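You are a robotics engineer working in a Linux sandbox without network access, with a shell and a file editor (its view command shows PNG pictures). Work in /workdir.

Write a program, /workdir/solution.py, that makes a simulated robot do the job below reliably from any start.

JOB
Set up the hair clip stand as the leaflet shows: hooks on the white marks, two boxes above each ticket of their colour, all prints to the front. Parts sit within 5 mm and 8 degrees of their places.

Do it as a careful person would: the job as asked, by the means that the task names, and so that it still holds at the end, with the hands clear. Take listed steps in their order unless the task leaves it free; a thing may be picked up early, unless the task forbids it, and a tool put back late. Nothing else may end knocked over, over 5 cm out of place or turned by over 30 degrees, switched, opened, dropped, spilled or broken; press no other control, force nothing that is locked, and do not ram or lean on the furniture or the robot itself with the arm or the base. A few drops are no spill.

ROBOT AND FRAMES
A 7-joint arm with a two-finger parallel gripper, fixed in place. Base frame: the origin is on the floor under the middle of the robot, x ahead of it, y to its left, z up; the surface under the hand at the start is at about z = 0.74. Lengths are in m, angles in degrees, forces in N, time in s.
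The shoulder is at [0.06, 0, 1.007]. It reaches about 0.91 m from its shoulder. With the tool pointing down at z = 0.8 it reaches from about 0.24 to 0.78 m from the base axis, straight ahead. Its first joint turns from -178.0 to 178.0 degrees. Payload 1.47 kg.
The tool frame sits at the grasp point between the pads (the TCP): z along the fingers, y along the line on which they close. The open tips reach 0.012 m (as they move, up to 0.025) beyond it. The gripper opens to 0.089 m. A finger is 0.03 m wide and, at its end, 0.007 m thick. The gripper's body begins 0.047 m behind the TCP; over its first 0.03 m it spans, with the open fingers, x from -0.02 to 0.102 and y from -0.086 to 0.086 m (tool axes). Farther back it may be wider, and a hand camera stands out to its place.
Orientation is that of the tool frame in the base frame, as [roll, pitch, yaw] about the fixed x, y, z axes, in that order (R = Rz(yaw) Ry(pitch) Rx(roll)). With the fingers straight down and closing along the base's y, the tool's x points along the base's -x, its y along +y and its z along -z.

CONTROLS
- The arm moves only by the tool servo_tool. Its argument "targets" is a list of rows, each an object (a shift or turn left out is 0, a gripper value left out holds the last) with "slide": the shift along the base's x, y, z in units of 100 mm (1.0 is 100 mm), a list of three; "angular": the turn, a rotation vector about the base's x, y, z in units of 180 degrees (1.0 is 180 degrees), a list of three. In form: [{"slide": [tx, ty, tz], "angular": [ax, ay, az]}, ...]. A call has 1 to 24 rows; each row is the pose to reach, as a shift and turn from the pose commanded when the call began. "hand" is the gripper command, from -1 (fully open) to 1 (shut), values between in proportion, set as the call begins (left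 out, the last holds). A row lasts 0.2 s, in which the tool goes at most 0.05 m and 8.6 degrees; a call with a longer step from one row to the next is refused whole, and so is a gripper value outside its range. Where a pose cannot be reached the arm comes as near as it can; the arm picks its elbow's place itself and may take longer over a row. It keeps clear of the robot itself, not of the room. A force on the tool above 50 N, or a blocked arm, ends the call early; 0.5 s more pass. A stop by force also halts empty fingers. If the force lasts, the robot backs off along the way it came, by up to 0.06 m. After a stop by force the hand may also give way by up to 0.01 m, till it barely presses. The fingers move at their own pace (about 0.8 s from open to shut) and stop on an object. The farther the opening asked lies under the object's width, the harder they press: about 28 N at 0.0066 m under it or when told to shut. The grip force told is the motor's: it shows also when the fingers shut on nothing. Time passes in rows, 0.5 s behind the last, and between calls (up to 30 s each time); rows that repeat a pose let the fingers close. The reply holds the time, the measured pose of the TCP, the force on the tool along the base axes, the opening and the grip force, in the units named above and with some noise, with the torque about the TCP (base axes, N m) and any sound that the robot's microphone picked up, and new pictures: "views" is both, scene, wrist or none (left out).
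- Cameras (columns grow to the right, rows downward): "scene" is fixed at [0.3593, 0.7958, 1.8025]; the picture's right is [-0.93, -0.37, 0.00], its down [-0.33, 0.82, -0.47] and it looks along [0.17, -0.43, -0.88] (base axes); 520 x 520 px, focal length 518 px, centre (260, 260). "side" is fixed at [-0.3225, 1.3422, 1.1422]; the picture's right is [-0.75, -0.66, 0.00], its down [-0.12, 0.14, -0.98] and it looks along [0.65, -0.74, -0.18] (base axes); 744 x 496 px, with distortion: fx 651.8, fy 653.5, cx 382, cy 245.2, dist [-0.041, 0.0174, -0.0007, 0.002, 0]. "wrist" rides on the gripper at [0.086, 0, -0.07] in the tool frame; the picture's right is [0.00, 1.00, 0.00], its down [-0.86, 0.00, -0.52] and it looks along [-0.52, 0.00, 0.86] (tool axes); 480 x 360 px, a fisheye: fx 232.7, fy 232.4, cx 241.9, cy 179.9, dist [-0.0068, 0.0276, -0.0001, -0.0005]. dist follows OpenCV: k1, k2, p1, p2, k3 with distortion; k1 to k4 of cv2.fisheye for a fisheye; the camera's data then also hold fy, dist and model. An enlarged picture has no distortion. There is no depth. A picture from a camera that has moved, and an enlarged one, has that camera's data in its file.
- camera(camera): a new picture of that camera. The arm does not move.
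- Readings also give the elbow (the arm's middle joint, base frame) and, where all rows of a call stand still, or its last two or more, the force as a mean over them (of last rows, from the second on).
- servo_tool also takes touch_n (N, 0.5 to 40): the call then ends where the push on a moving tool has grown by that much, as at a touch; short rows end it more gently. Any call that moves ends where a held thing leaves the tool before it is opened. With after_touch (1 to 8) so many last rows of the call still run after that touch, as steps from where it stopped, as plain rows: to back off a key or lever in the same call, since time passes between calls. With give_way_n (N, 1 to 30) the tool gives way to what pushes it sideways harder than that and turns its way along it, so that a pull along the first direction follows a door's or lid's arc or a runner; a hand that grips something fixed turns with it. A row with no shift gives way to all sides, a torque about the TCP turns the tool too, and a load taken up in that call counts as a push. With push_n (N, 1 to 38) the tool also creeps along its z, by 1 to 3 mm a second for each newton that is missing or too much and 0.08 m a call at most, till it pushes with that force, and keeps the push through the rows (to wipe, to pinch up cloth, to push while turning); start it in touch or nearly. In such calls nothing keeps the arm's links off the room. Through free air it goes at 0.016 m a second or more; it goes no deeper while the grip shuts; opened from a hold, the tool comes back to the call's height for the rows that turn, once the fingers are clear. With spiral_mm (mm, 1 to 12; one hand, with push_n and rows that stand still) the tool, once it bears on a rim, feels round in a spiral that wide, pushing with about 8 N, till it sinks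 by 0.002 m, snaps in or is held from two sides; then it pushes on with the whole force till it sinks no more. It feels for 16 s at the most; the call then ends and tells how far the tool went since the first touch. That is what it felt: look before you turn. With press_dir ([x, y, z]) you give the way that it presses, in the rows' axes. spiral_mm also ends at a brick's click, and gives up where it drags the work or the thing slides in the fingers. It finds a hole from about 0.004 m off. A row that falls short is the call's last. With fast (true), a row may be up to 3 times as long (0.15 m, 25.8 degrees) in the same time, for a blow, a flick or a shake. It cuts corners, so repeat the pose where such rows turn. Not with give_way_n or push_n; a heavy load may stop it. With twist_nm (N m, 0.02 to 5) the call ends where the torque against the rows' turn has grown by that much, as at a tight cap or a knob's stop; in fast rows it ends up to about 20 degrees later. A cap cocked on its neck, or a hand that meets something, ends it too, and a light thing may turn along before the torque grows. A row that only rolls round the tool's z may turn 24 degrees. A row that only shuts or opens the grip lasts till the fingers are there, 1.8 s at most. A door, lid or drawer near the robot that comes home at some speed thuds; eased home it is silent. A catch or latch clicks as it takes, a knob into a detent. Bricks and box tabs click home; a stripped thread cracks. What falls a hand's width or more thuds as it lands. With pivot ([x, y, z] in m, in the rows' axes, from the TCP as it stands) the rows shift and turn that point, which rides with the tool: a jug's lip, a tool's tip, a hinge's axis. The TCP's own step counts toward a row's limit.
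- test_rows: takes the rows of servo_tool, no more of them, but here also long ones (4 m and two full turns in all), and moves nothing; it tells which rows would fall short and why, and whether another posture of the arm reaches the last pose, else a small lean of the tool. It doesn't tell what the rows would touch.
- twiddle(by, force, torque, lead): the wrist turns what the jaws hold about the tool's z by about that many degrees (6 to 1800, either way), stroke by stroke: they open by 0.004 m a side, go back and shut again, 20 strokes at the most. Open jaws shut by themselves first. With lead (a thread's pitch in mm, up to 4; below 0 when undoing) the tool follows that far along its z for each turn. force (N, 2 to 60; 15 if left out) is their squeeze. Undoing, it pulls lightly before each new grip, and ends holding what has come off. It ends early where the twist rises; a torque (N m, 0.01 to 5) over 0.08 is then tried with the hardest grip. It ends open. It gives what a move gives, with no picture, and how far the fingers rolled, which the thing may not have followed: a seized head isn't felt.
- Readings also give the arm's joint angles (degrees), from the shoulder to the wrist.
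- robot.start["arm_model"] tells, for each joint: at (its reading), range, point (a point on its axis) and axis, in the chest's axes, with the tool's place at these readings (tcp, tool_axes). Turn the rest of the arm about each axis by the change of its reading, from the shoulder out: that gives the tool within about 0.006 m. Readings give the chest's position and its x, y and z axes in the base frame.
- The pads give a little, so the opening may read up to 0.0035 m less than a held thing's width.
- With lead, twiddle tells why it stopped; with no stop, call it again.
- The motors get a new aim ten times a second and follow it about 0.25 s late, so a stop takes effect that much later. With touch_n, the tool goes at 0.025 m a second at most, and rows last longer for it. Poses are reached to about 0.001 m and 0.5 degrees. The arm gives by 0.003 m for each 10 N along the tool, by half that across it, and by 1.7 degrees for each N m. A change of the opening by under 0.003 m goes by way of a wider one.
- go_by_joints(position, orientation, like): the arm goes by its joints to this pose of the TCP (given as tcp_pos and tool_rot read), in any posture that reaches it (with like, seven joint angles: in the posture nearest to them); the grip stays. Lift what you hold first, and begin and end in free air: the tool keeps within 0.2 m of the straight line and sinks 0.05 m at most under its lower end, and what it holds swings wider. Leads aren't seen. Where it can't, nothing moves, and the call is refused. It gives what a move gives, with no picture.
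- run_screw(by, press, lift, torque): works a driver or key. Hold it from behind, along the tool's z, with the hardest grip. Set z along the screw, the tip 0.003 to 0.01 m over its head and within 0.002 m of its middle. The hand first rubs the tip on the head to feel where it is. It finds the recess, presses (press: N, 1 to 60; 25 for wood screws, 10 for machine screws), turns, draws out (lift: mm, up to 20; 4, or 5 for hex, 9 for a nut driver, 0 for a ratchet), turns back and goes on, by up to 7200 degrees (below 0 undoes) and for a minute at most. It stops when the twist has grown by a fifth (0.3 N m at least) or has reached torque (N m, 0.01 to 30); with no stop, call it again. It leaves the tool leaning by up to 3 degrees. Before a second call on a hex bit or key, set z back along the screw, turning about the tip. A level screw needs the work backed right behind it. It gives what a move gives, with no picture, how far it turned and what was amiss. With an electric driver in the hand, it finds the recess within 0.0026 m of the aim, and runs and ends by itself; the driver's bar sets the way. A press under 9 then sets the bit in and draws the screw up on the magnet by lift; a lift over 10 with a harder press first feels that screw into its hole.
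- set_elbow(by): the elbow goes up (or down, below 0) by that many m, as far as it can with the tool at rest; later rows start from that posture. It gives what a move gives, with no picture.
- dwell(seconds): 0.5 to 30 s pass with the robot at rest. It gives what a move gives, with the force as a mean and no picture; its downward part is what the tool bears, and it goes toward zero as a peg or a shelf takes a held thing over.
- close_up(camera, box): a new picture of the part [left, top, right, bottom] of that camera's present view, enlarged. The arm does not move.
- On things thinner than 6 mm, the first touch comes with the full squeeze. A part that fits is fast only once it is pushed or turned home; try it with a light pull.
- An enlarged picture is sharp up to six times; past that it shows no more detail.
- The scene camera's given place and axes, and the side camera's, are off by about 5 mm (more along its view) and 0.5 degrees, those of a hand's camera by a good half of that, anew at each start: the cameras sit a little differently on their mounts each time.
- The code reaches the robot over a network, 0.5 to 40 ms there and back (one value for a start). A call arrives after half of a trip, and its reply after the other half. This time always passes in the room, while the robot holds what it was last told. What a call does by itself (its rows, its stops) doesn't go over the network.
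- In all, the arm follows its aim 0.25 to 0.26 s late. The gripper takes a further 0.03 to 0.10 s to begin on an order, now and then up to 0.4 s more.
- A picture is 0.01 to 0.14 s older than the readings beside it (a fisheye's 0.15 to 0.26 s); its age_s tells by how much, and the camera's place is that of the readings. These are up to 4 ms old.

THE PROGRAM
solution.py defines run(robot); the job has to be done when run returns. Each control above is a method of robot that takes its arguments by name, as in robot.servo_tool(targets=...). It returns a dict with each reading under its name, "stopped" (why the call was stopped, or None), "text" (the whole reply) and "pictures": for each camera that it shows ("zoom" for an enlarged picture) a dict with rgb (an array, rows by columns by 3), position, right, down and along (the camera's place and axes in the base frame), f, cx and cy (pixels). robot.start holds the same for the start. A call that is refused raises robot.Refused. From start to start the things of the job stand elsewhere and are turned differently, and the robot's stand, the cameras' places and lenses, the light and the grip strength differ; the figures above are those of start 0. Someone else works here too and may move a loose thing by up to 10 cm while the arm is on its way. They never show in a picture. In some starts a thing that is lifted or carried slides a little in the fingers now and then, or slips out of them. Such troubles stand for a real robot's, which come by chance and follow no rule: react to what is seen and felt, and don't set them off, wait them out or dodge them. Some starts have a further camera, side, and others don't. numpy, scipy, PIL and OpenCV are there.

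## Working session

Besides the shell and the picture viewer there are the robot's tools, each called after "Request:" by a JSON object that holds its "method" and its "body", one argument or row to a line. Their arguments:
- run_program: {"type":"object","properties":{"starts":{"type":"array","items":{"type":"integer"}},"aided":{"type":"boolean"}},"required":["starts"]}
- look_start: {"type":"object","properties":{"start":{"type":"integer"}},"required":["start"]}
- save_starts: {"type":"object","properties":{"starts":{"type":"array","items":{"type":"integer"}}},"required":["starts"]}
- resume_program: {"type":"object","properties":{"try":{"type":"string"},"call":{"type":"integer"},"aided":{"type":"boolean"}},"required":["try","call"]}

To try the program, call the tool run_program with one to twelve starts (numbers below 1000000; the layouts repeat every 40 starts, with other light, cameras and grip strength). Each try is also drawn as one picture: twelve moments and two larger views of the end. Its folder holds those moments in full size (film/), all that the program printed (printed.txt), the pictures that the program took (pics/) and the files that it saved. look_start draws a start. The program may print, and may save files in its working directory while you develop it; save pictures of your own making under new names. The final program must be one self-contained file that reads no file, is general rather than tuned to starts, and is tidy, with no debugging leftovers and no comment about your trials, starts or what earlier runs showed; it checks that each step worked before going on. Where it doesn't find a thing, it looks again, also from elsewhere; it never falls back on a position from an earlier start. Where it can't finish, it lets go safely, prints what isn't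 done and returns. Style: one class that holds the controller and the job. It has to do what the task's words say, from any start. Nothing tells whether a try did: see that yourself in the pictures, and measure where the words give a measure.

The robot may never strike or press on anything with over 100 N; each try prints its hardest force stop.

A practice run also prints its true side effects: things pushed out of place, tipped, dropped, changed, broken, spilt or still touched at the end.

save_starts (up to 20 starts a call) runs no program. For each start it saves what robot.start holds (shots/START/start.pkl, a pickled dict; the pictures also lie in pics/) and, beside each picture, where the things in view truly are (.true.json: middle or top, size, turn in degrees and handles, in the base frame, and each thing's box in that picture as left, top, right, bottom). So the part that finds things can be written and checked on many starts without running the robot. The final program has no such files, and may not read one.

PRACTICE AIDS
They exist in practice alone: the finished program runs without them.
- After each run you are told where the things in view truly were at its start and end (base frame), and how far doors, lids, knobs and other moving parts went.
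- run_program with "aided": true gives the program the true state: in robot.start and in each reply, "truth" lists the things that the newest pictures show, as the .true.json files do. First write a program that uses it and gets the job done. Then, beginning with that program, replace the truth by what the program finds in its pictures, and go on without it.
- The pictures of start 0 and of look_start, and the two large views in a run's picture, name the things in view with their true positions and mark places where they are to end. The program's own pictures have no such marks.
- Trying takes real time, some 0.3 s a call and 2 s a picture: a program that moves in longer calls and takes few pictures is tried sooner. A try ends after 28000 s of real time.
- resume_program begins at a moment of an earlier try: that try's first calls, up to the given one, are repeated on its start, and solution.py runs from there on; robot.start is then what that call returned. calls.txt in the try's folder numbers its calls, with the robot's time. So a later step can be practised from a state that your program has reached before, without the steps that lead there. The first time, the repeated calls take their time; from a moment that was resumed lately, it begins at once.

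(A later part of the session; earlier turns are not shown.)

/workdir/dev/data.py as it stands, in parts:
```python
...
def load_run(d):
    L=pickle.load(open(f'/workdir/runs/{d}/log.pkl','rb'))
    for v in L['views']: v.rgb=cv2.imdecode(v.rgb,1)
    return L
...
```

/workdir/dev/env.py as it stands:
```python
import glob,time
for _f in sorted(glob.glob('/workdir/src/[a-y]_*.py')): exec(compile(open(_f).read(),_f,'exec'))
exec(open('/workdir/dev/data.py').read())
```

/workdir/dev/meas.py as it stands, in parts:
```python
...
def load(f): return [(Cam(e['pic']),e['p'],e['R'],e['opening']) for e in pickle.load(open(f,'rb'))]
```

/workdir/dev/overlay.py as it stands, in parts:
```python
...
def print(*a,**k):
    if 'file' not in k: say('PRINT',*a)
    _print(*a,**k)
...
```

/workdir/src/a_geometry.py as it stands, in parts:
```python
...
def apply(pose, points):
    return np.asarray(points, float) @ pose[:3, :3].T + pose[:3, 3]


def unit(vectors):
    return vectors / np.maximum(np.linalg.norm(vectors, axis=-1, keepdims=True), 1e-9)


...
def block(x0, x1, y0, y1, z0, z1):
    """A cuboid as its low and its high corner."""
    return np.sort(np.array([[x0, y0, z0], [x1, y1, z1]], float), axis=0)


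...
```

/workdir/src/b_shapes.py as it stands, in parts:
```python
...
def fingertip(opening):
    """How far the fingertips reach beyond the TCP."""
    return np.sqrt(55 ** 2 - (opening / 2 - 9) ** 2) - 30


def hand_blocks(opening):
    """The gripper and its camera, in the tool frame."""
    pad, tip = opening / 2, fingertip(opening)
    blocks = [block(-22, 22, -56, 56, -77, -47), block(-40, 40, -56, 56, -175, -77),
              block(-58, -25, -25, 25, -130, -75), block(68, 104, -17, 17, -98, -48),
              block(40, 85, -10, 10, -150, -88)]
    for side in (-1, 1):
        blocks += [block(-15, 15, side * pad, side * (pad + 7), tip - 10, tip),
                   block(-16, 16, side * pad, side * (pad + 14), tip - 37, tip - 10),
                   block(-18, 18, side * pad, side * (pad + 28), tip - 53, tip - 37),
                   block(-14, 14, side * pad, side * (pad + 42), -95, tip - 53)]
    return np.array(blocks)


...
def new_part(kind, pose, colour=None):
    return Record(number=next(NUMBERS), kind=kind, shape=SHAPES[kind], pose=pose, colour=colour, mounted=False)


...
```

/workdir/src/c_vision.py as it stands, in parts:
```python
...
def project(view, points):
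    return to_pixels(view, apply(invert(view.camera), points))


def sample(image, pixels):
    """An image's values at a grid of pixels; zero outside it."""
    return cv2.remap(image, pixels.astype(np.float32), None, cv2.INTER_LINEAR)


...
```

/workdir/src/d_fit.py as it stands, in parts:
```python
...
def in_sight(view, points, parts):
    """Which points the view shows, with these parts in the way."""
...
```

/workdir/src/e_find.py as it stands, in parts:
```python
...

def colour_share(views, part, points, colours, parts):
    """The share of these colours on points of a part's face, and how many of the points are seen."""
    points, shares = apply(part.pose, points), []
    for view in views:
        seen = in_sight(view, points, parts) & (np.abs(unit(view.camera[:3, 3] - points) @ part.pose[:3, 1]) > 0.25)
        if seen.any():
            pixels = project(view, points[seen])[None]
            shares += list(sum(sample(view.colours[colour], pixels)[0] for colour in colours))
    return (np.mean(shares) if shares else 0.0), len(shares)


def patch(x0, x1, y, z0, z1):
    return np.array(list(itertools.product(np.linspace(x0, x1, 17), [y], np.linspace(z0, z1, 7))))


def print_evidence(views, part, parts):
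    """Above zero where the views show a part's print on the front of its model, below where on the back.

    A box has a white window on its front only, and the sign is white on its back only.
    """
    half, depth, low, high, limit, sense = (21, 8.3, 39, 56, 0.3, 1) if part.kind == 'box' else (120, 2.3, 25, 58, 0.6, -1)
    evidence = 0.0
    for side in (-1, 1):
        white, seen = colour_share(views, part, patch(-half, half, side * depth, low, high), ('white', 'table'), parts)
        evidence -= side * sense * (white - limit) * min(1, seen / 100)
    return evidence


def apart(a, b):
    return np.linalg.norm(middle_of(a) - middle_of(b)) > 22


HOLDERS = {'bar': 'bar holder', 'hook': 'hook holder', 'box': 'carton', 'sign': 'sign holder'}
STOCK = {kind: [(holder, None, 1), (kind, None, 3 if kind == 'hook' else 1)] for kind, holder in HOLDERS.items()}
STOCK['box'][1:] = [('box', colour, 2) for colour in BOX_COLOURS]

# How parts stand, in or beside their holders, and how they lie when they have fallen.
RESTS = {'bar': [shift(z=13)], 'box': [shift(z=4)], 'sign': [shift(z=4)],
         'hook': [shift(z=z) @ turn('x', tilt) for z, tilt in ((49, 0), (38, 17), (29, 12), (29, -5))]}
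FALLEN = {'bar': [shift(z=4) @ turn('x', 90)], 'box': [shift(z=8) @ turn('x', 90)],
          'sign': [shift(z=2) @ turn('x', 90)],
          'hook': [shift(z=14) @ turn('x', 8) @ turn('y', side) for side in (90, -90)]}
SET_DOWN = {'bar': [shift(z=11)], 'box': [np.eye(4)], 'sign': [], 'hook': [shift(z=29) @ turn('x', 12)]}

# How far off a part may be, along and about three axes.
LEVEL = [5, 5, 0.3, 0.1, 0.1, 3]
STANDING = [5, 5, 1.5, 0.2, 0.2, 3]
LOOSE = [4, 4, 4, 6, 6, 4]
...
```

View /workdir/v/a.png

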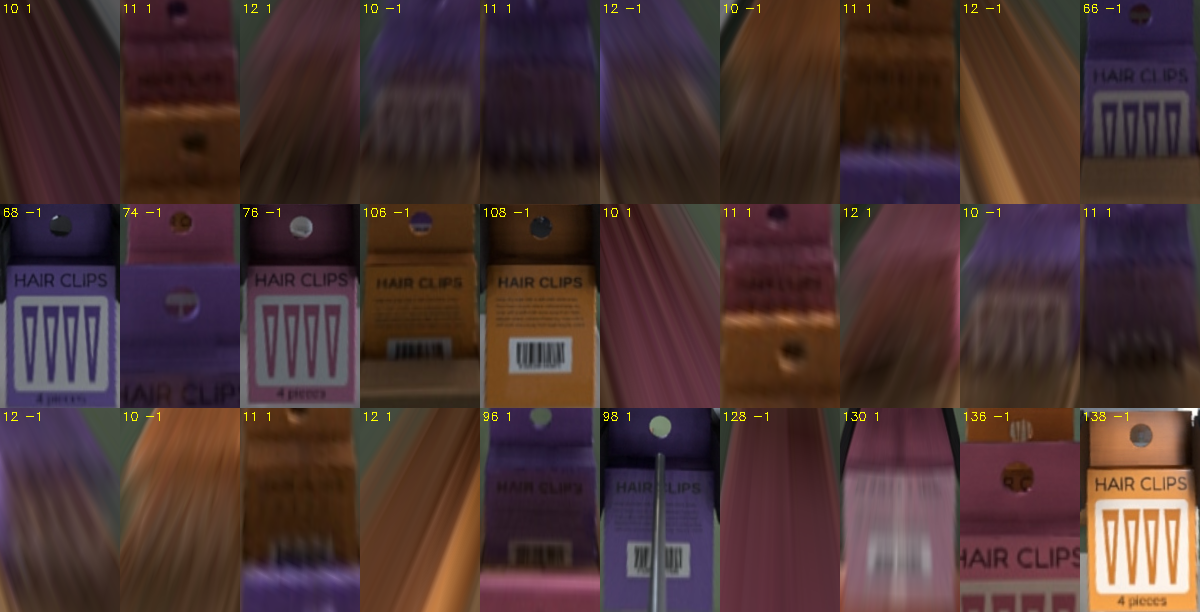

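```bash
cd /workdir; grep -E "inspect|errs|ADJUST" runs/015_start10/trace.txt | cut -c1-330 | sed -n '1,3p;14,34p'; python3 - <<'E'
import json,glob
t=json.load(open('/workdir/shots/10/pics/000_scene.true.json')); print([k for k in t]); print([ (k,t[k]) for k in t if k!='things'][:3])
E
```

```text
[99]   inspect v 20 stand 0.78 ba -0.8 0.9 0.0 a7.0 s0.81
[99]    errs [0.8 0.9 0.1] y-76 t0
[99] == ADJUST bar
[240]    errs [-0.2  0.9  1.1] y-76 t2 [1.2 0.7 0.6] y104 t4 [ 0.8 -0.1  1.2] y104 t3 [0.6 0.5 0.5] y104 t4
[240] == ADJUST bar
[262]   inspect v 62 stand 0.77 ba 0.8 -0.3 1.0 a1.6 s0.86 | ho 1.3 0.4 -0.7 a0.7 s0.77 | ho 1.4 0.3 -1.1 a1.9 s0.79 | ho 1.4 0.2 -0.6 a1.0 s0.85
[262]    errs [ 0.4 -1.   1.6] y-76 t0 [ 0.1 -0.2  0.7] y104 t1 [-0.1 -0.   1.1] y104 t2 [ 0.6 -0.8  0.9] y104 t0
[302]   inspect v 70 stand 0.76 ba 0.4 -0.3 1.9 a3.4 s0.78 | ho 1.7 0.3 -2.1 a2.6 s0.78 | ho 1.8 0.3 -2.0 a3.4 s0.80 | ho 1.9 0.3 -1.0 a1.4 s0.78 | bo -0.4 -1.5 0.4 a0.9 s0.84
[302]    errs [ 0.  -0.7  2.1] y-76 t1 [ 0.5 -0.   0.9] y104 t3 [ 1.1 -0.1  1. ] y104 t3 [ 1.  -0.3  1.1] y104 t2 [ 0.6 -0.6  0.4] y104 t1
[338]   inspect v 78 stand 0.74 ba 0.5 0.1 1.9 a6.7 s0.75 | ho 1.7 0.2 -2.6 a3.4 s0.77 | ho 2.0 -0.2 -2.5 a4.4 s0.78 | ho 1.8 -0.1 -2.1 a3.0 s0.78 | bo -0.8 -1.5 -0.4 a1.2 s0.78 | bo 0.5 -1.7 -0.6 a1.3 s0.83
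[338]    errs [-0.  -0.2  2.5] y-76 t2 [0.3 0.2 1.7] y104 t4 [ 1.1 -0.1  1.8] y104 t4 [ 0.8 -0.2  1.3] y104 t3 [ 0.1 -0.6 -0.4] y104 t1 [ 1.  -0.6 -0.5] y104 t1
[338] == ADJUST hook
[358]   inspect v 84 stand 0.76 ba 0.1 0.1 1.0 a6.4 s0.82 | ho 1.1 0.2 -2.9 a3.3 s0.75 | ho 2.1 0.1 -2.6 a4.4 s0.79 | ho 2.1 -0.2 -2.4 a4.0 s0.80 | bo -0.7 -1.4 -0.4 a1.2 s0.78 | bo 0.4 -2.0 -0.8 a1.6 s0.85
[358]    errs [-0.6 -0.1  1.5] y-76 t2 [0.4 0.2 1.5] y104 t4 [1.  0.3 1.7] y104 t4 [ 0.7 -0.2  2. ] y104 t4 [ 0.2 -0.6 -0.7] y104 t1 [ 0.9 -0.7 -0.9] y104 t1
[358] == ADJUST hook
[382]   inspect v 90 stand 0.76 ba 0.1 0.2 0.9 a6.7 s0.78 | ho 0.2 0.0 -2.8 a3.2 s0.73 | ho 2.1 -0.1 -2.6 a4.5 s0.79 | ho 2.0 -0.4 -2.3 a4.0 s0.84 | bo -0.8 -1.2 -0.4 a1.1 s0.85 | bo 0.4 -2.0 -0.3 a1.6 s0.91
[382]    errs [-0.3 -0.   1.3] y-76 t2 [0.9 0.8 1.4] y104 t4 [1.2 0.2 1.6] y104 t4 [ 0.8 -0.3  2.1] y104 t4 [ 0.4 -0.6 -0.7] y104 t1 [ 0.9 -0.7 -0.5] y104 t1
[382] == ADJUST hook
[404]   inspect v 96 stand 0.75 ba 0.1 0.4 0.6 a6.8 s0.80 | ho 0.3 -0.1 -2.8 a3.4 s0.76 | ho -1.5 -0.3 -2.3 a4.1 s0.74 | ho 2.1 -0.4 -2.2 a4.0 s0.80 | bo -0.7 -1.2 -0.4 a1.1 s0.83 | bo 0.4 -1.9 -0.5 a1.5 s0.89
[404]    errs [-0.5  0.1  0.9] y-76 t2 [0.8 0.8 1.4] y104 t4 [0.7 0.5 0.8] y104 t4 [ 0.8 -0.1  2. ] y104 t4 [ 0.3 -0.7 -0.8] y104 t1 [ 0.6 -0.4 -0.4] y104 t1
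[404] == ADJUST hook
[422]   inspect v 102 stand 0.78 ba -0.1 0.3 0.5 a7.0 s0.80 | ho 0.2 -0.1 -2.7 a3.5 s0.80 | ho -1.5 -0.2 -2.4 a4.1 s0.77 | ho -0.1 -0.2 -2.9 a3.8 s0.82 | bo -0.6 -1.3 -0.5 a1.1 s0.86 | bo 0.3 -2.0 -0.6 a1.5 s0.94
[422]    errs [-0.6  0.   0.8] y-76 t2 [0.8 0.8 1.4] y104 t4 [0.6 0.5 1.7] y104 t4 [0.8 0.5 1.3] y104 t4 [ 0.4 -0.7 -0.8] y104 t1 [ 0.4 -0.5 -0.6] y104 t1
[506]   inspect v 117 stand 0.74 ba 0.1 0.4 0.8 a6.6 s0.82 | ho 0.1 -0.3 -2.7 a3.4 s0.77 | ho -1.5 -0.4 -2.6 a4.3 s0.81 | ho -0.3 -0.5 -2.6 a3.9 s0.82 | bo 0.2 -1.2 0.1 a1.4 s0.79 | bo 0.1 -2.1 0.1 a1.7 s0.85 | bo -0.6 -0.3 0.3 a1.4 s0.85
['time_s', 'things']
[('time_s', 0.0)]
```

View /workdir/start0/pics/000_side.png

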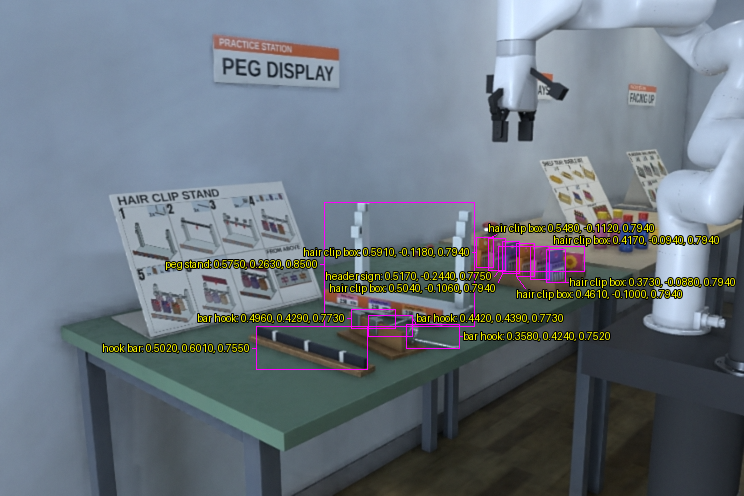

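```bash
cd /workdir; ls start0 start0/pics pics; python3 -c "
import json
t=json.load(open('/workdir/shots/0/pics/000_scene.true.json'))
for x in t['things'][:30]:
    if x['name'] in ('peg stand','hook bar'): print(x)
"; grep -rn -i "to end\|goal\|place" runs/015_start10/printed.txt | head -5; cat runs/015_start10/printed.txt | head -20
```

```text
pics:

start0:
pics

start0/pics:
000_scene.json
000_scene.png
000_side.json
000_side.png
000_wrist.json
000_wrist.png
{'name': 'peg stand', 'centre': [0.575, 0.263, 0.85], 'size': [0.3, 0.15, 0.22], 'yaw': -172.0, 'tilt': 0, 'foot_top_z': [0.74, 0.96], 'box': [188, 161, 340, 297]}
{'name': 'hook bar', 'centre': [0.502, 0.601, 0.755], 'size': [0.27, 0.008, 0.022], 'yaw': 2.0, 'tilt': 0, 'foot_top_z': [0.744, 0.766], 'box': [169, 375, 297, 428]}
the box faces the wrong way; trying again
the box is not where it was; trying again
the sign did not go in; trying again
the box is not on the stand
the box is not on the stand
learance(poses.reshape(-1, 4, 4), hand_blocks(opening), obstacles, 8).reshape(poses.shape[:2])
           ~~~~~~~~~^^^^^^^^^^^^^^^^^^^^^^^^^^^^^^^^^^^^^^^^^^^^^^^^^^^^^^^^^^^^^
  File "solution.py", line 88, in clearance
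    near = distance_to(middles[..., :3, 3], obstacles) - np.linalg.norm(halves, axis=1)[:, None] < enough
           ~~~~~~~~~~~^^^^^^^^^^^^^^^^^^^^^^^^^^^^^^^^
  File "solution.py", line 80, in distance_to
    local = (points @ np.concatenate(poses[:, :3, :3], axis=1)).reshape(points.shape[:-1] + (-1, 3))
ValueError: cannot reshape array of size 0 into shape (0,13,newaxis,3)
```

```bash
cd /workdir; ls -la v | head -40; ls runs/00[4-9]*/ | head -60
```

```text
total 38876
drwxr-xr-x  2 agent agent    4096 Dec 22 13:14 .
drwxr-xr-x 10 agent agent    4096 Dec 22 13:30 ..
-rw-r--r--  1 agent agent  837983 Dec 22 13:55 a.png
-rw-r--r--  1 agent agent 1843490 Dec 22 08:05 b.png
-rw-r--r--  1 agent agent 1867481 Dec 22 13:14 box.png
-rw-r--r--  1 agent agent  944465 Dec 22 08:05 c.png
-rw-r--r--  1 agent agent 1881655 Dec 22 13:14 hook.png
-rw-r--r--  1 agent agent 2318102 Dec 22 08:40 m.png
-rw-r--r--  1 agent agent 1301873 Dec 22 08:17 m1.png
-rw-r--r--  1 agent agent 1935036 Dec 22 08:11 m2.png
-rw-r--r--  1 agent agent 4602592 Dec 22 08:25 sc0.png
-rw-r--r--  1 agent agent 4532727 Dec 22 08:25 sc1.png
-rw-r--r--  1 agent agent 4533722 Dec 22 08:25 sc2.png
-rw-r--r--  1 agent agent 3973472 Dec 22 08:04 scenes0.png
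-rw-r--r--  1 agent agent 3938266 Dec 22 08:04 scenes12.png
-rw-r--r--  1 agent agent 3915679 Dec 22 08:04 scenes24.png
-rw-r--r--  1 agent agent 1348590 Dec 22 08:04 scenes36.png
runs/004_start0/:
calls.txt
film.png
printed.txt
solution.py

runs/005_start0/:
calls.txt
film.png
log.pkl
printed.txt
solution.py

runs/006_start0/:
calls.txt
film.png
printed.txt
solution.py

runs/007_start0/:
calls.txt
film.png
printed.txt
solution.py

runs/008_start0/:
calls.txt
film.png
log.pkl
printed.txt
solution.py

runs/009_start0/:
calls.txt
film.png
printed.txt
solution.py

runs/009_start40/:
calls.txt
film.png
printed.txt
solution.py
```

View /workdir/runs/015_start10/film.png

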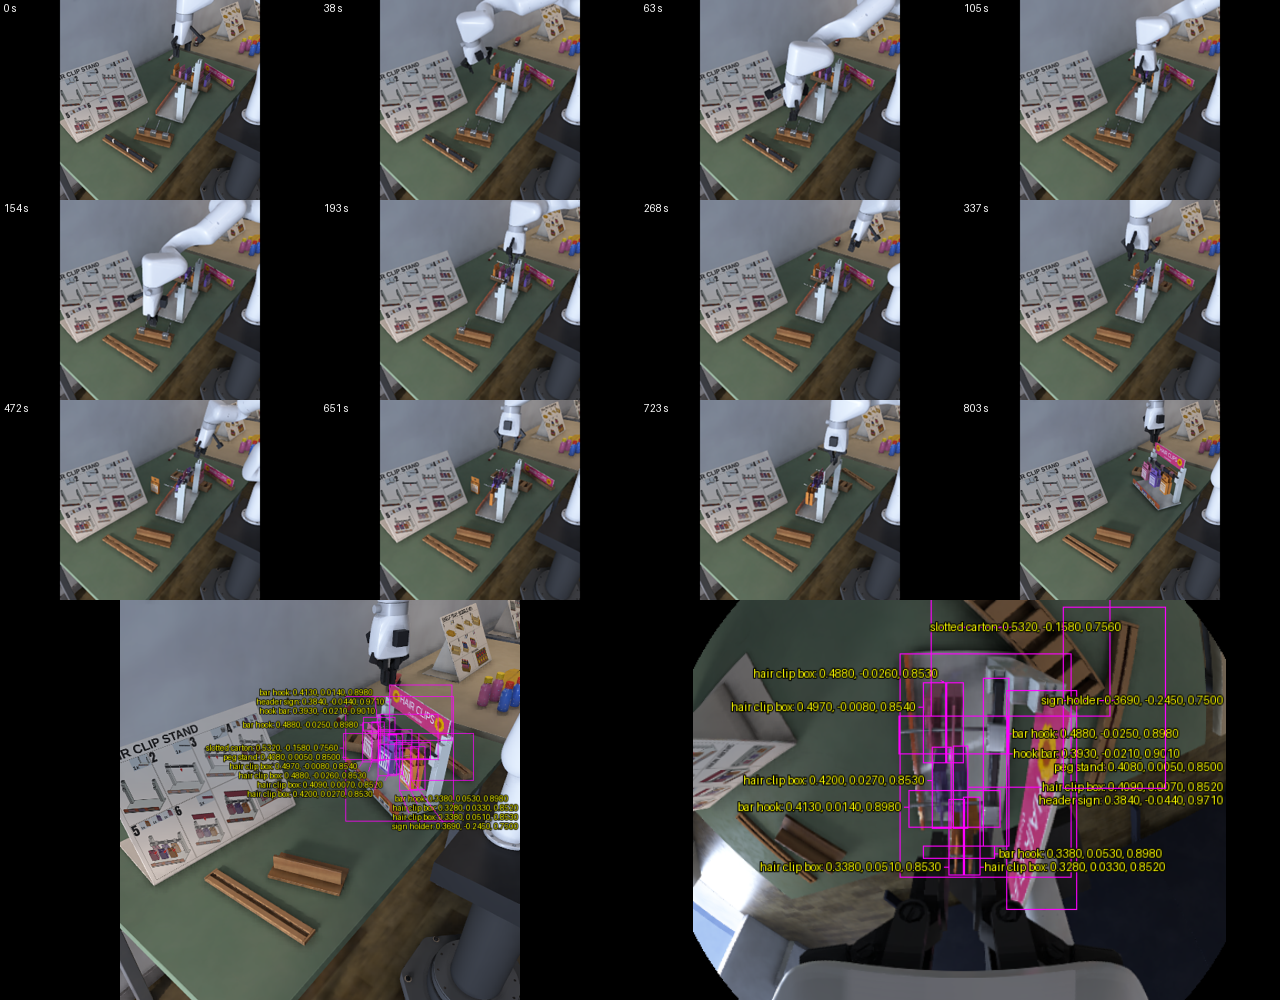

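```bash
cd /workdir; ls runs/002_start1; for r in 004_start0 005_start0 006_start0 007_start0 008_start0 009_start0 009_start40; do echo $r $(grep -c . runs/$r/calls.txt) $(grep -il leaf runs/$r/solution.py); done; python3 - <<'E'
import pickle
for r in ['005_start0','008_start0']:
    L=pickle.load(open(f'/workdir/runs/{r}/log.pkl','rb')); print(r,[e['tag'] for e in L][:70])
E
```

```text
pics
004_start0 11
005_start0 41
006_start0 103 runs/006_start0/solution.py
007_start0 123 runs/007_start0/solution.py
008_start0 43
009_start0 48
009_start40 48
005_start0 ['start', 'fingers', 'stand0', 'stand0_all', 'stand0_l', 'stand0_r', 'stand1', 'stand1_all', 'stand1_l', 'stand1_r', 'stand2', 'stand2_all', 'stand2_l', 'stand2_r', 'stand3', 'stand3_all', 'stand3_l', 'stand3_r', 'stand4', 'stand4_all', 'stand4_l', 'stand4_r', 'stand5', 'stand5_all', 'stand5_l', 'stand5_r', 'stand6', 'stand6_all', 'stand6_l', 'stand6_r']
008_start0 ['pre', 'held', 'held', 'over', 'over', 'over', 'done', 'done']
```

```bash
cd /workdir; python3 - <<'E'
import re
def sub(f,a,b):
    s=open(f).read(); assert s.count(a)==1,(f,a,s.count(a)); open(f,'w').write(s.replace(a,b))
sub('src/b_shapes.py','''def hand_blocks(opening):
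    """The gripper and its camera, in the tool frame."""
    pad, tip = opening / 2, fingertip(opening)
''','''def hand_blocks(opening, stroke=0.0):
    """The gripper and its camera in the tool frame, with the room that the fingers sweep in a stroke."""
    pad, inner, tip = opening / 2, (opening - stroke) / 2, fingertip(opening)
''')
sub('src/b_shapes.py','''        blocks += [block(-15, 15, side * pad, side * (pad + 7), tip - 10, tip),
                   block(-16, 16, side * pad, side * (pad + 14), tip - 37, tip - 10),
                   block(-18, 18, side * pad, side * (pad + 28), tip - 53, tip - 37),
                   block(-14, 14, side * pad, side * (pad + 42), -95, tip - 53)]''',
'''        blocks += [block(-15, 15, side * inner, side * (pad + 7.5), tip - 12, tip),
                   block(-16, 16, side * inner, side * (pad + 12), tip - 38, tip - 12),
                   block(-18, 18, side * inner, side * (pad + 21), tip - 50, tip - 38),
                   block(-14, 14, side * inner, side * (pad + 42), -95, tip - 50)]''')
s=open('src/e_find.py').read()
a=s.index('def colour_share('); b=s.index('def apart(')
s=s[:a]+'''def patch(x0, x1, y, z0, z1):
    return np.array(list(itertools.product(np.linspace(x0, x1, 35), [y], np.linspace(z0, z1, 9))))


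def face_pixels(view, part, points, parts):
    """The pixels of points on a part's front or back, if the view shows most of them and not at a graze."""
    points = apply(part.pose, points)
    seen = in_sight(view, points, parts) & (np.abs(unit(view.camera[:3, 3] - points) @ part.pose[:3, 1]) > 0.3)
    return project(view, points[seen])[None] if seen.mean() > 0.5 else None


def saturation(view, pixels):
    colours = np.log(sample(view.rgb, pixels)[0] + 4.0)
    return np.ptp(colours, axis=1).mean()


def print_evidence(views, part, parts):
    """Above zero where the views show a part's print on the front of its model, below where on the back.

    A box has a pale window under its title on its front only, and the sign is coloured on its front only.
    """
    evidence = 0.0
    for view, side in itertools.product(views, (-1, 1)):
        if part.kind == 'box':
            window, title = (face_pixels(view, part, patch(-21, 21, 8.3 * side, *zone), parts)
                             for zone in ((41, 54), (59, 70)))
            if window is not None and title is not None:
                evidence -= side * (0.72 - saturation(view, window) / saturation(view, title))
        elif part.kind == 'sign':
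            face = face_pixels(view, part, patch(-120, 120, 2.3 * side, 25, 58), parts)
            if face is not None:
                evidence -= side * (saturation(view, face) - 0.45)
    return evidence


'''+s[b:]
s=s.replace('''LEVEL = [5, 5, 0.3, 0.1, 0.1, 3]''','''LEVEL = [5, 5, 0.02, 0.005, 0.005, 3]''')
open('src/e_find.py','w').write(s)
E
cat > dev/x_print.py <<'E'
exec(open('/workdir/dev/env.py').read())
for run in ['015_start10','015_start24','014_start12','014_start20']:
    L=load_run(run); out=[]
    for e in L['log']:
        if e[0] in('fit','find') and len(e[2])>=1 and e[2][0][0] in('box','sign') and (e[0]=='find' or len(e[1])==2):
          for pp in e[2]:
            p=new_part(*pp); oth=[new_part(*o[:3]) for o in e[3]]+[p]
            vs=[]
            for i,c in zip(e[1],e[4]):
                v=L['views'][i]; v.camera=c
                if v.fisheye is not None: vs.append(v)
            r=[print_evidence([v],p,oth) for v in vs]
            if any(r): out.append(f"{p.kind[0]}{(p.colour or '')[:2]}{e[1][0]}:"+','.join(f'{x:.2f}' for x in r if x))
    print(run,' '.join(out))
E
python3 dev/x_print.py
```

```text
015_start10 bpi10:0.63 bpi10:0.15 bpu10:0.24 bor10:0.29 bor10:0.14,0.18 bpu66:0.32 bpu68:0.21 bpi76:0.23 bor106:-0.28 bor108:-0.34 bor110:-0.25,-0.37 bor115:0.35 bpu129:0.15 bpi135:0.29 bpi137:0.32 bpi137:0.29 bpi139:-0.15 bpi142:0.28 bpi144:0.12 bor150:0.27 bor152:0.09 s162:0.29,0.48
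015_start24 s0:-0.44,-0.44 bpi10:0.56 bpi10:0.11 bor10:0.25 bor10:0.21,0.13 bpu96:0.23 bpu98:0.27 bor138:0.18 bpu144:0.43 bpu144:0.43 bpi146:0.29
014_start12 s0:0.42 bpi0:0.34 bpu0:0.25 bpu37:0.19 bpu39:0.28 bpi45:0.14 bor51:0.43 bor56:0.15
014_start20 s0:0.47 bpi0:0.24 bpu0:0.10 bpu37:0.17 bpu39:0.21 bpu41:0.31 bpi43:0.21 bpi45:0.24 bpi47:0.22 bor49:0.24 bor51:0.28 bor53:0.30 bpu55:0.29 bpu57:0.22
```

```bash
cd /workdir; cat > dev/x_print.py <<'E'
exec(open('/workdir/dev/env.py').read())
R={-1:[],1:[]}
for run in ['015_start10','015_start24','014_start12','014_start20']:
    L=load_run(run); out=[]
    for e in L['log']:
        if e[0] in('fit','find') and len(e[2])>=1 and e[2][0][0] in('box',) and (e[0]=='find' or len(e[1])==2):
          for pp in e[2]:
            p=new_part(*pp); oth=[new_part(*o[:3]) for o in e[3]]+[p]
            for i,c in zip(e[1],e[4]):
                v=L['views'][i]; v.camera=c
                if v.fisheye is None: continue
                r=print_evidence([v],p,oth); s=int(np.sign((c[:3,3]-p.pose[:3,3])@p.pose[:3,1]))
                if r: R[s].append((round(0.72+r*s,2),f'{p.colour[:2]}{i}'))
for s in R: print(s,' '.join(f'{a}({b})' for a,b in sorted(R[s])))
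E
python3 dev/x_print.py
```

```text
-1 0.37(or115) 0.4(pi137) 0.4(pu66) 0.41(pu41) 0.42(or53) 0.43(pi137) 0.43(pu55) 0.44(or51) 0.44(pi142) 0.48(or49) 0.48(pi45) 0.49(pi76) 0.5(pi47) 0.5(pu57) 0.51(or10) 0.51(pi43) 0.51(pu39) 0.51(pu68) 0.54(or12) 0.54(or138) 0.55(pu37) 0.57(pi10) 0.58(or10) 0.59(or12) 0.6(pi144) 0.61(pi10) 0.87(pi139) 0.97(or110) 1.0(or106) 1.06(or108)
1 0.35(or112) 0.81(or152) 0.82(pu3) 0.86(pi45) 0.87(or56) 0.87(pu129) 0.91(pu37) 0.95(pu96) 0.96(pi3) 0.96(pu11) 0.97(or11) 0.97(pu3) 0.99(or150) 0.99(pu98) 1.0(pu39) 1.01(or11) 1.01(pi135) 1.01(pi147) 1.06(pi3) 1.15(or52) 1.15(pu144) 1.15(pu144) 1.28(pi11) 1.35(pi11)
```

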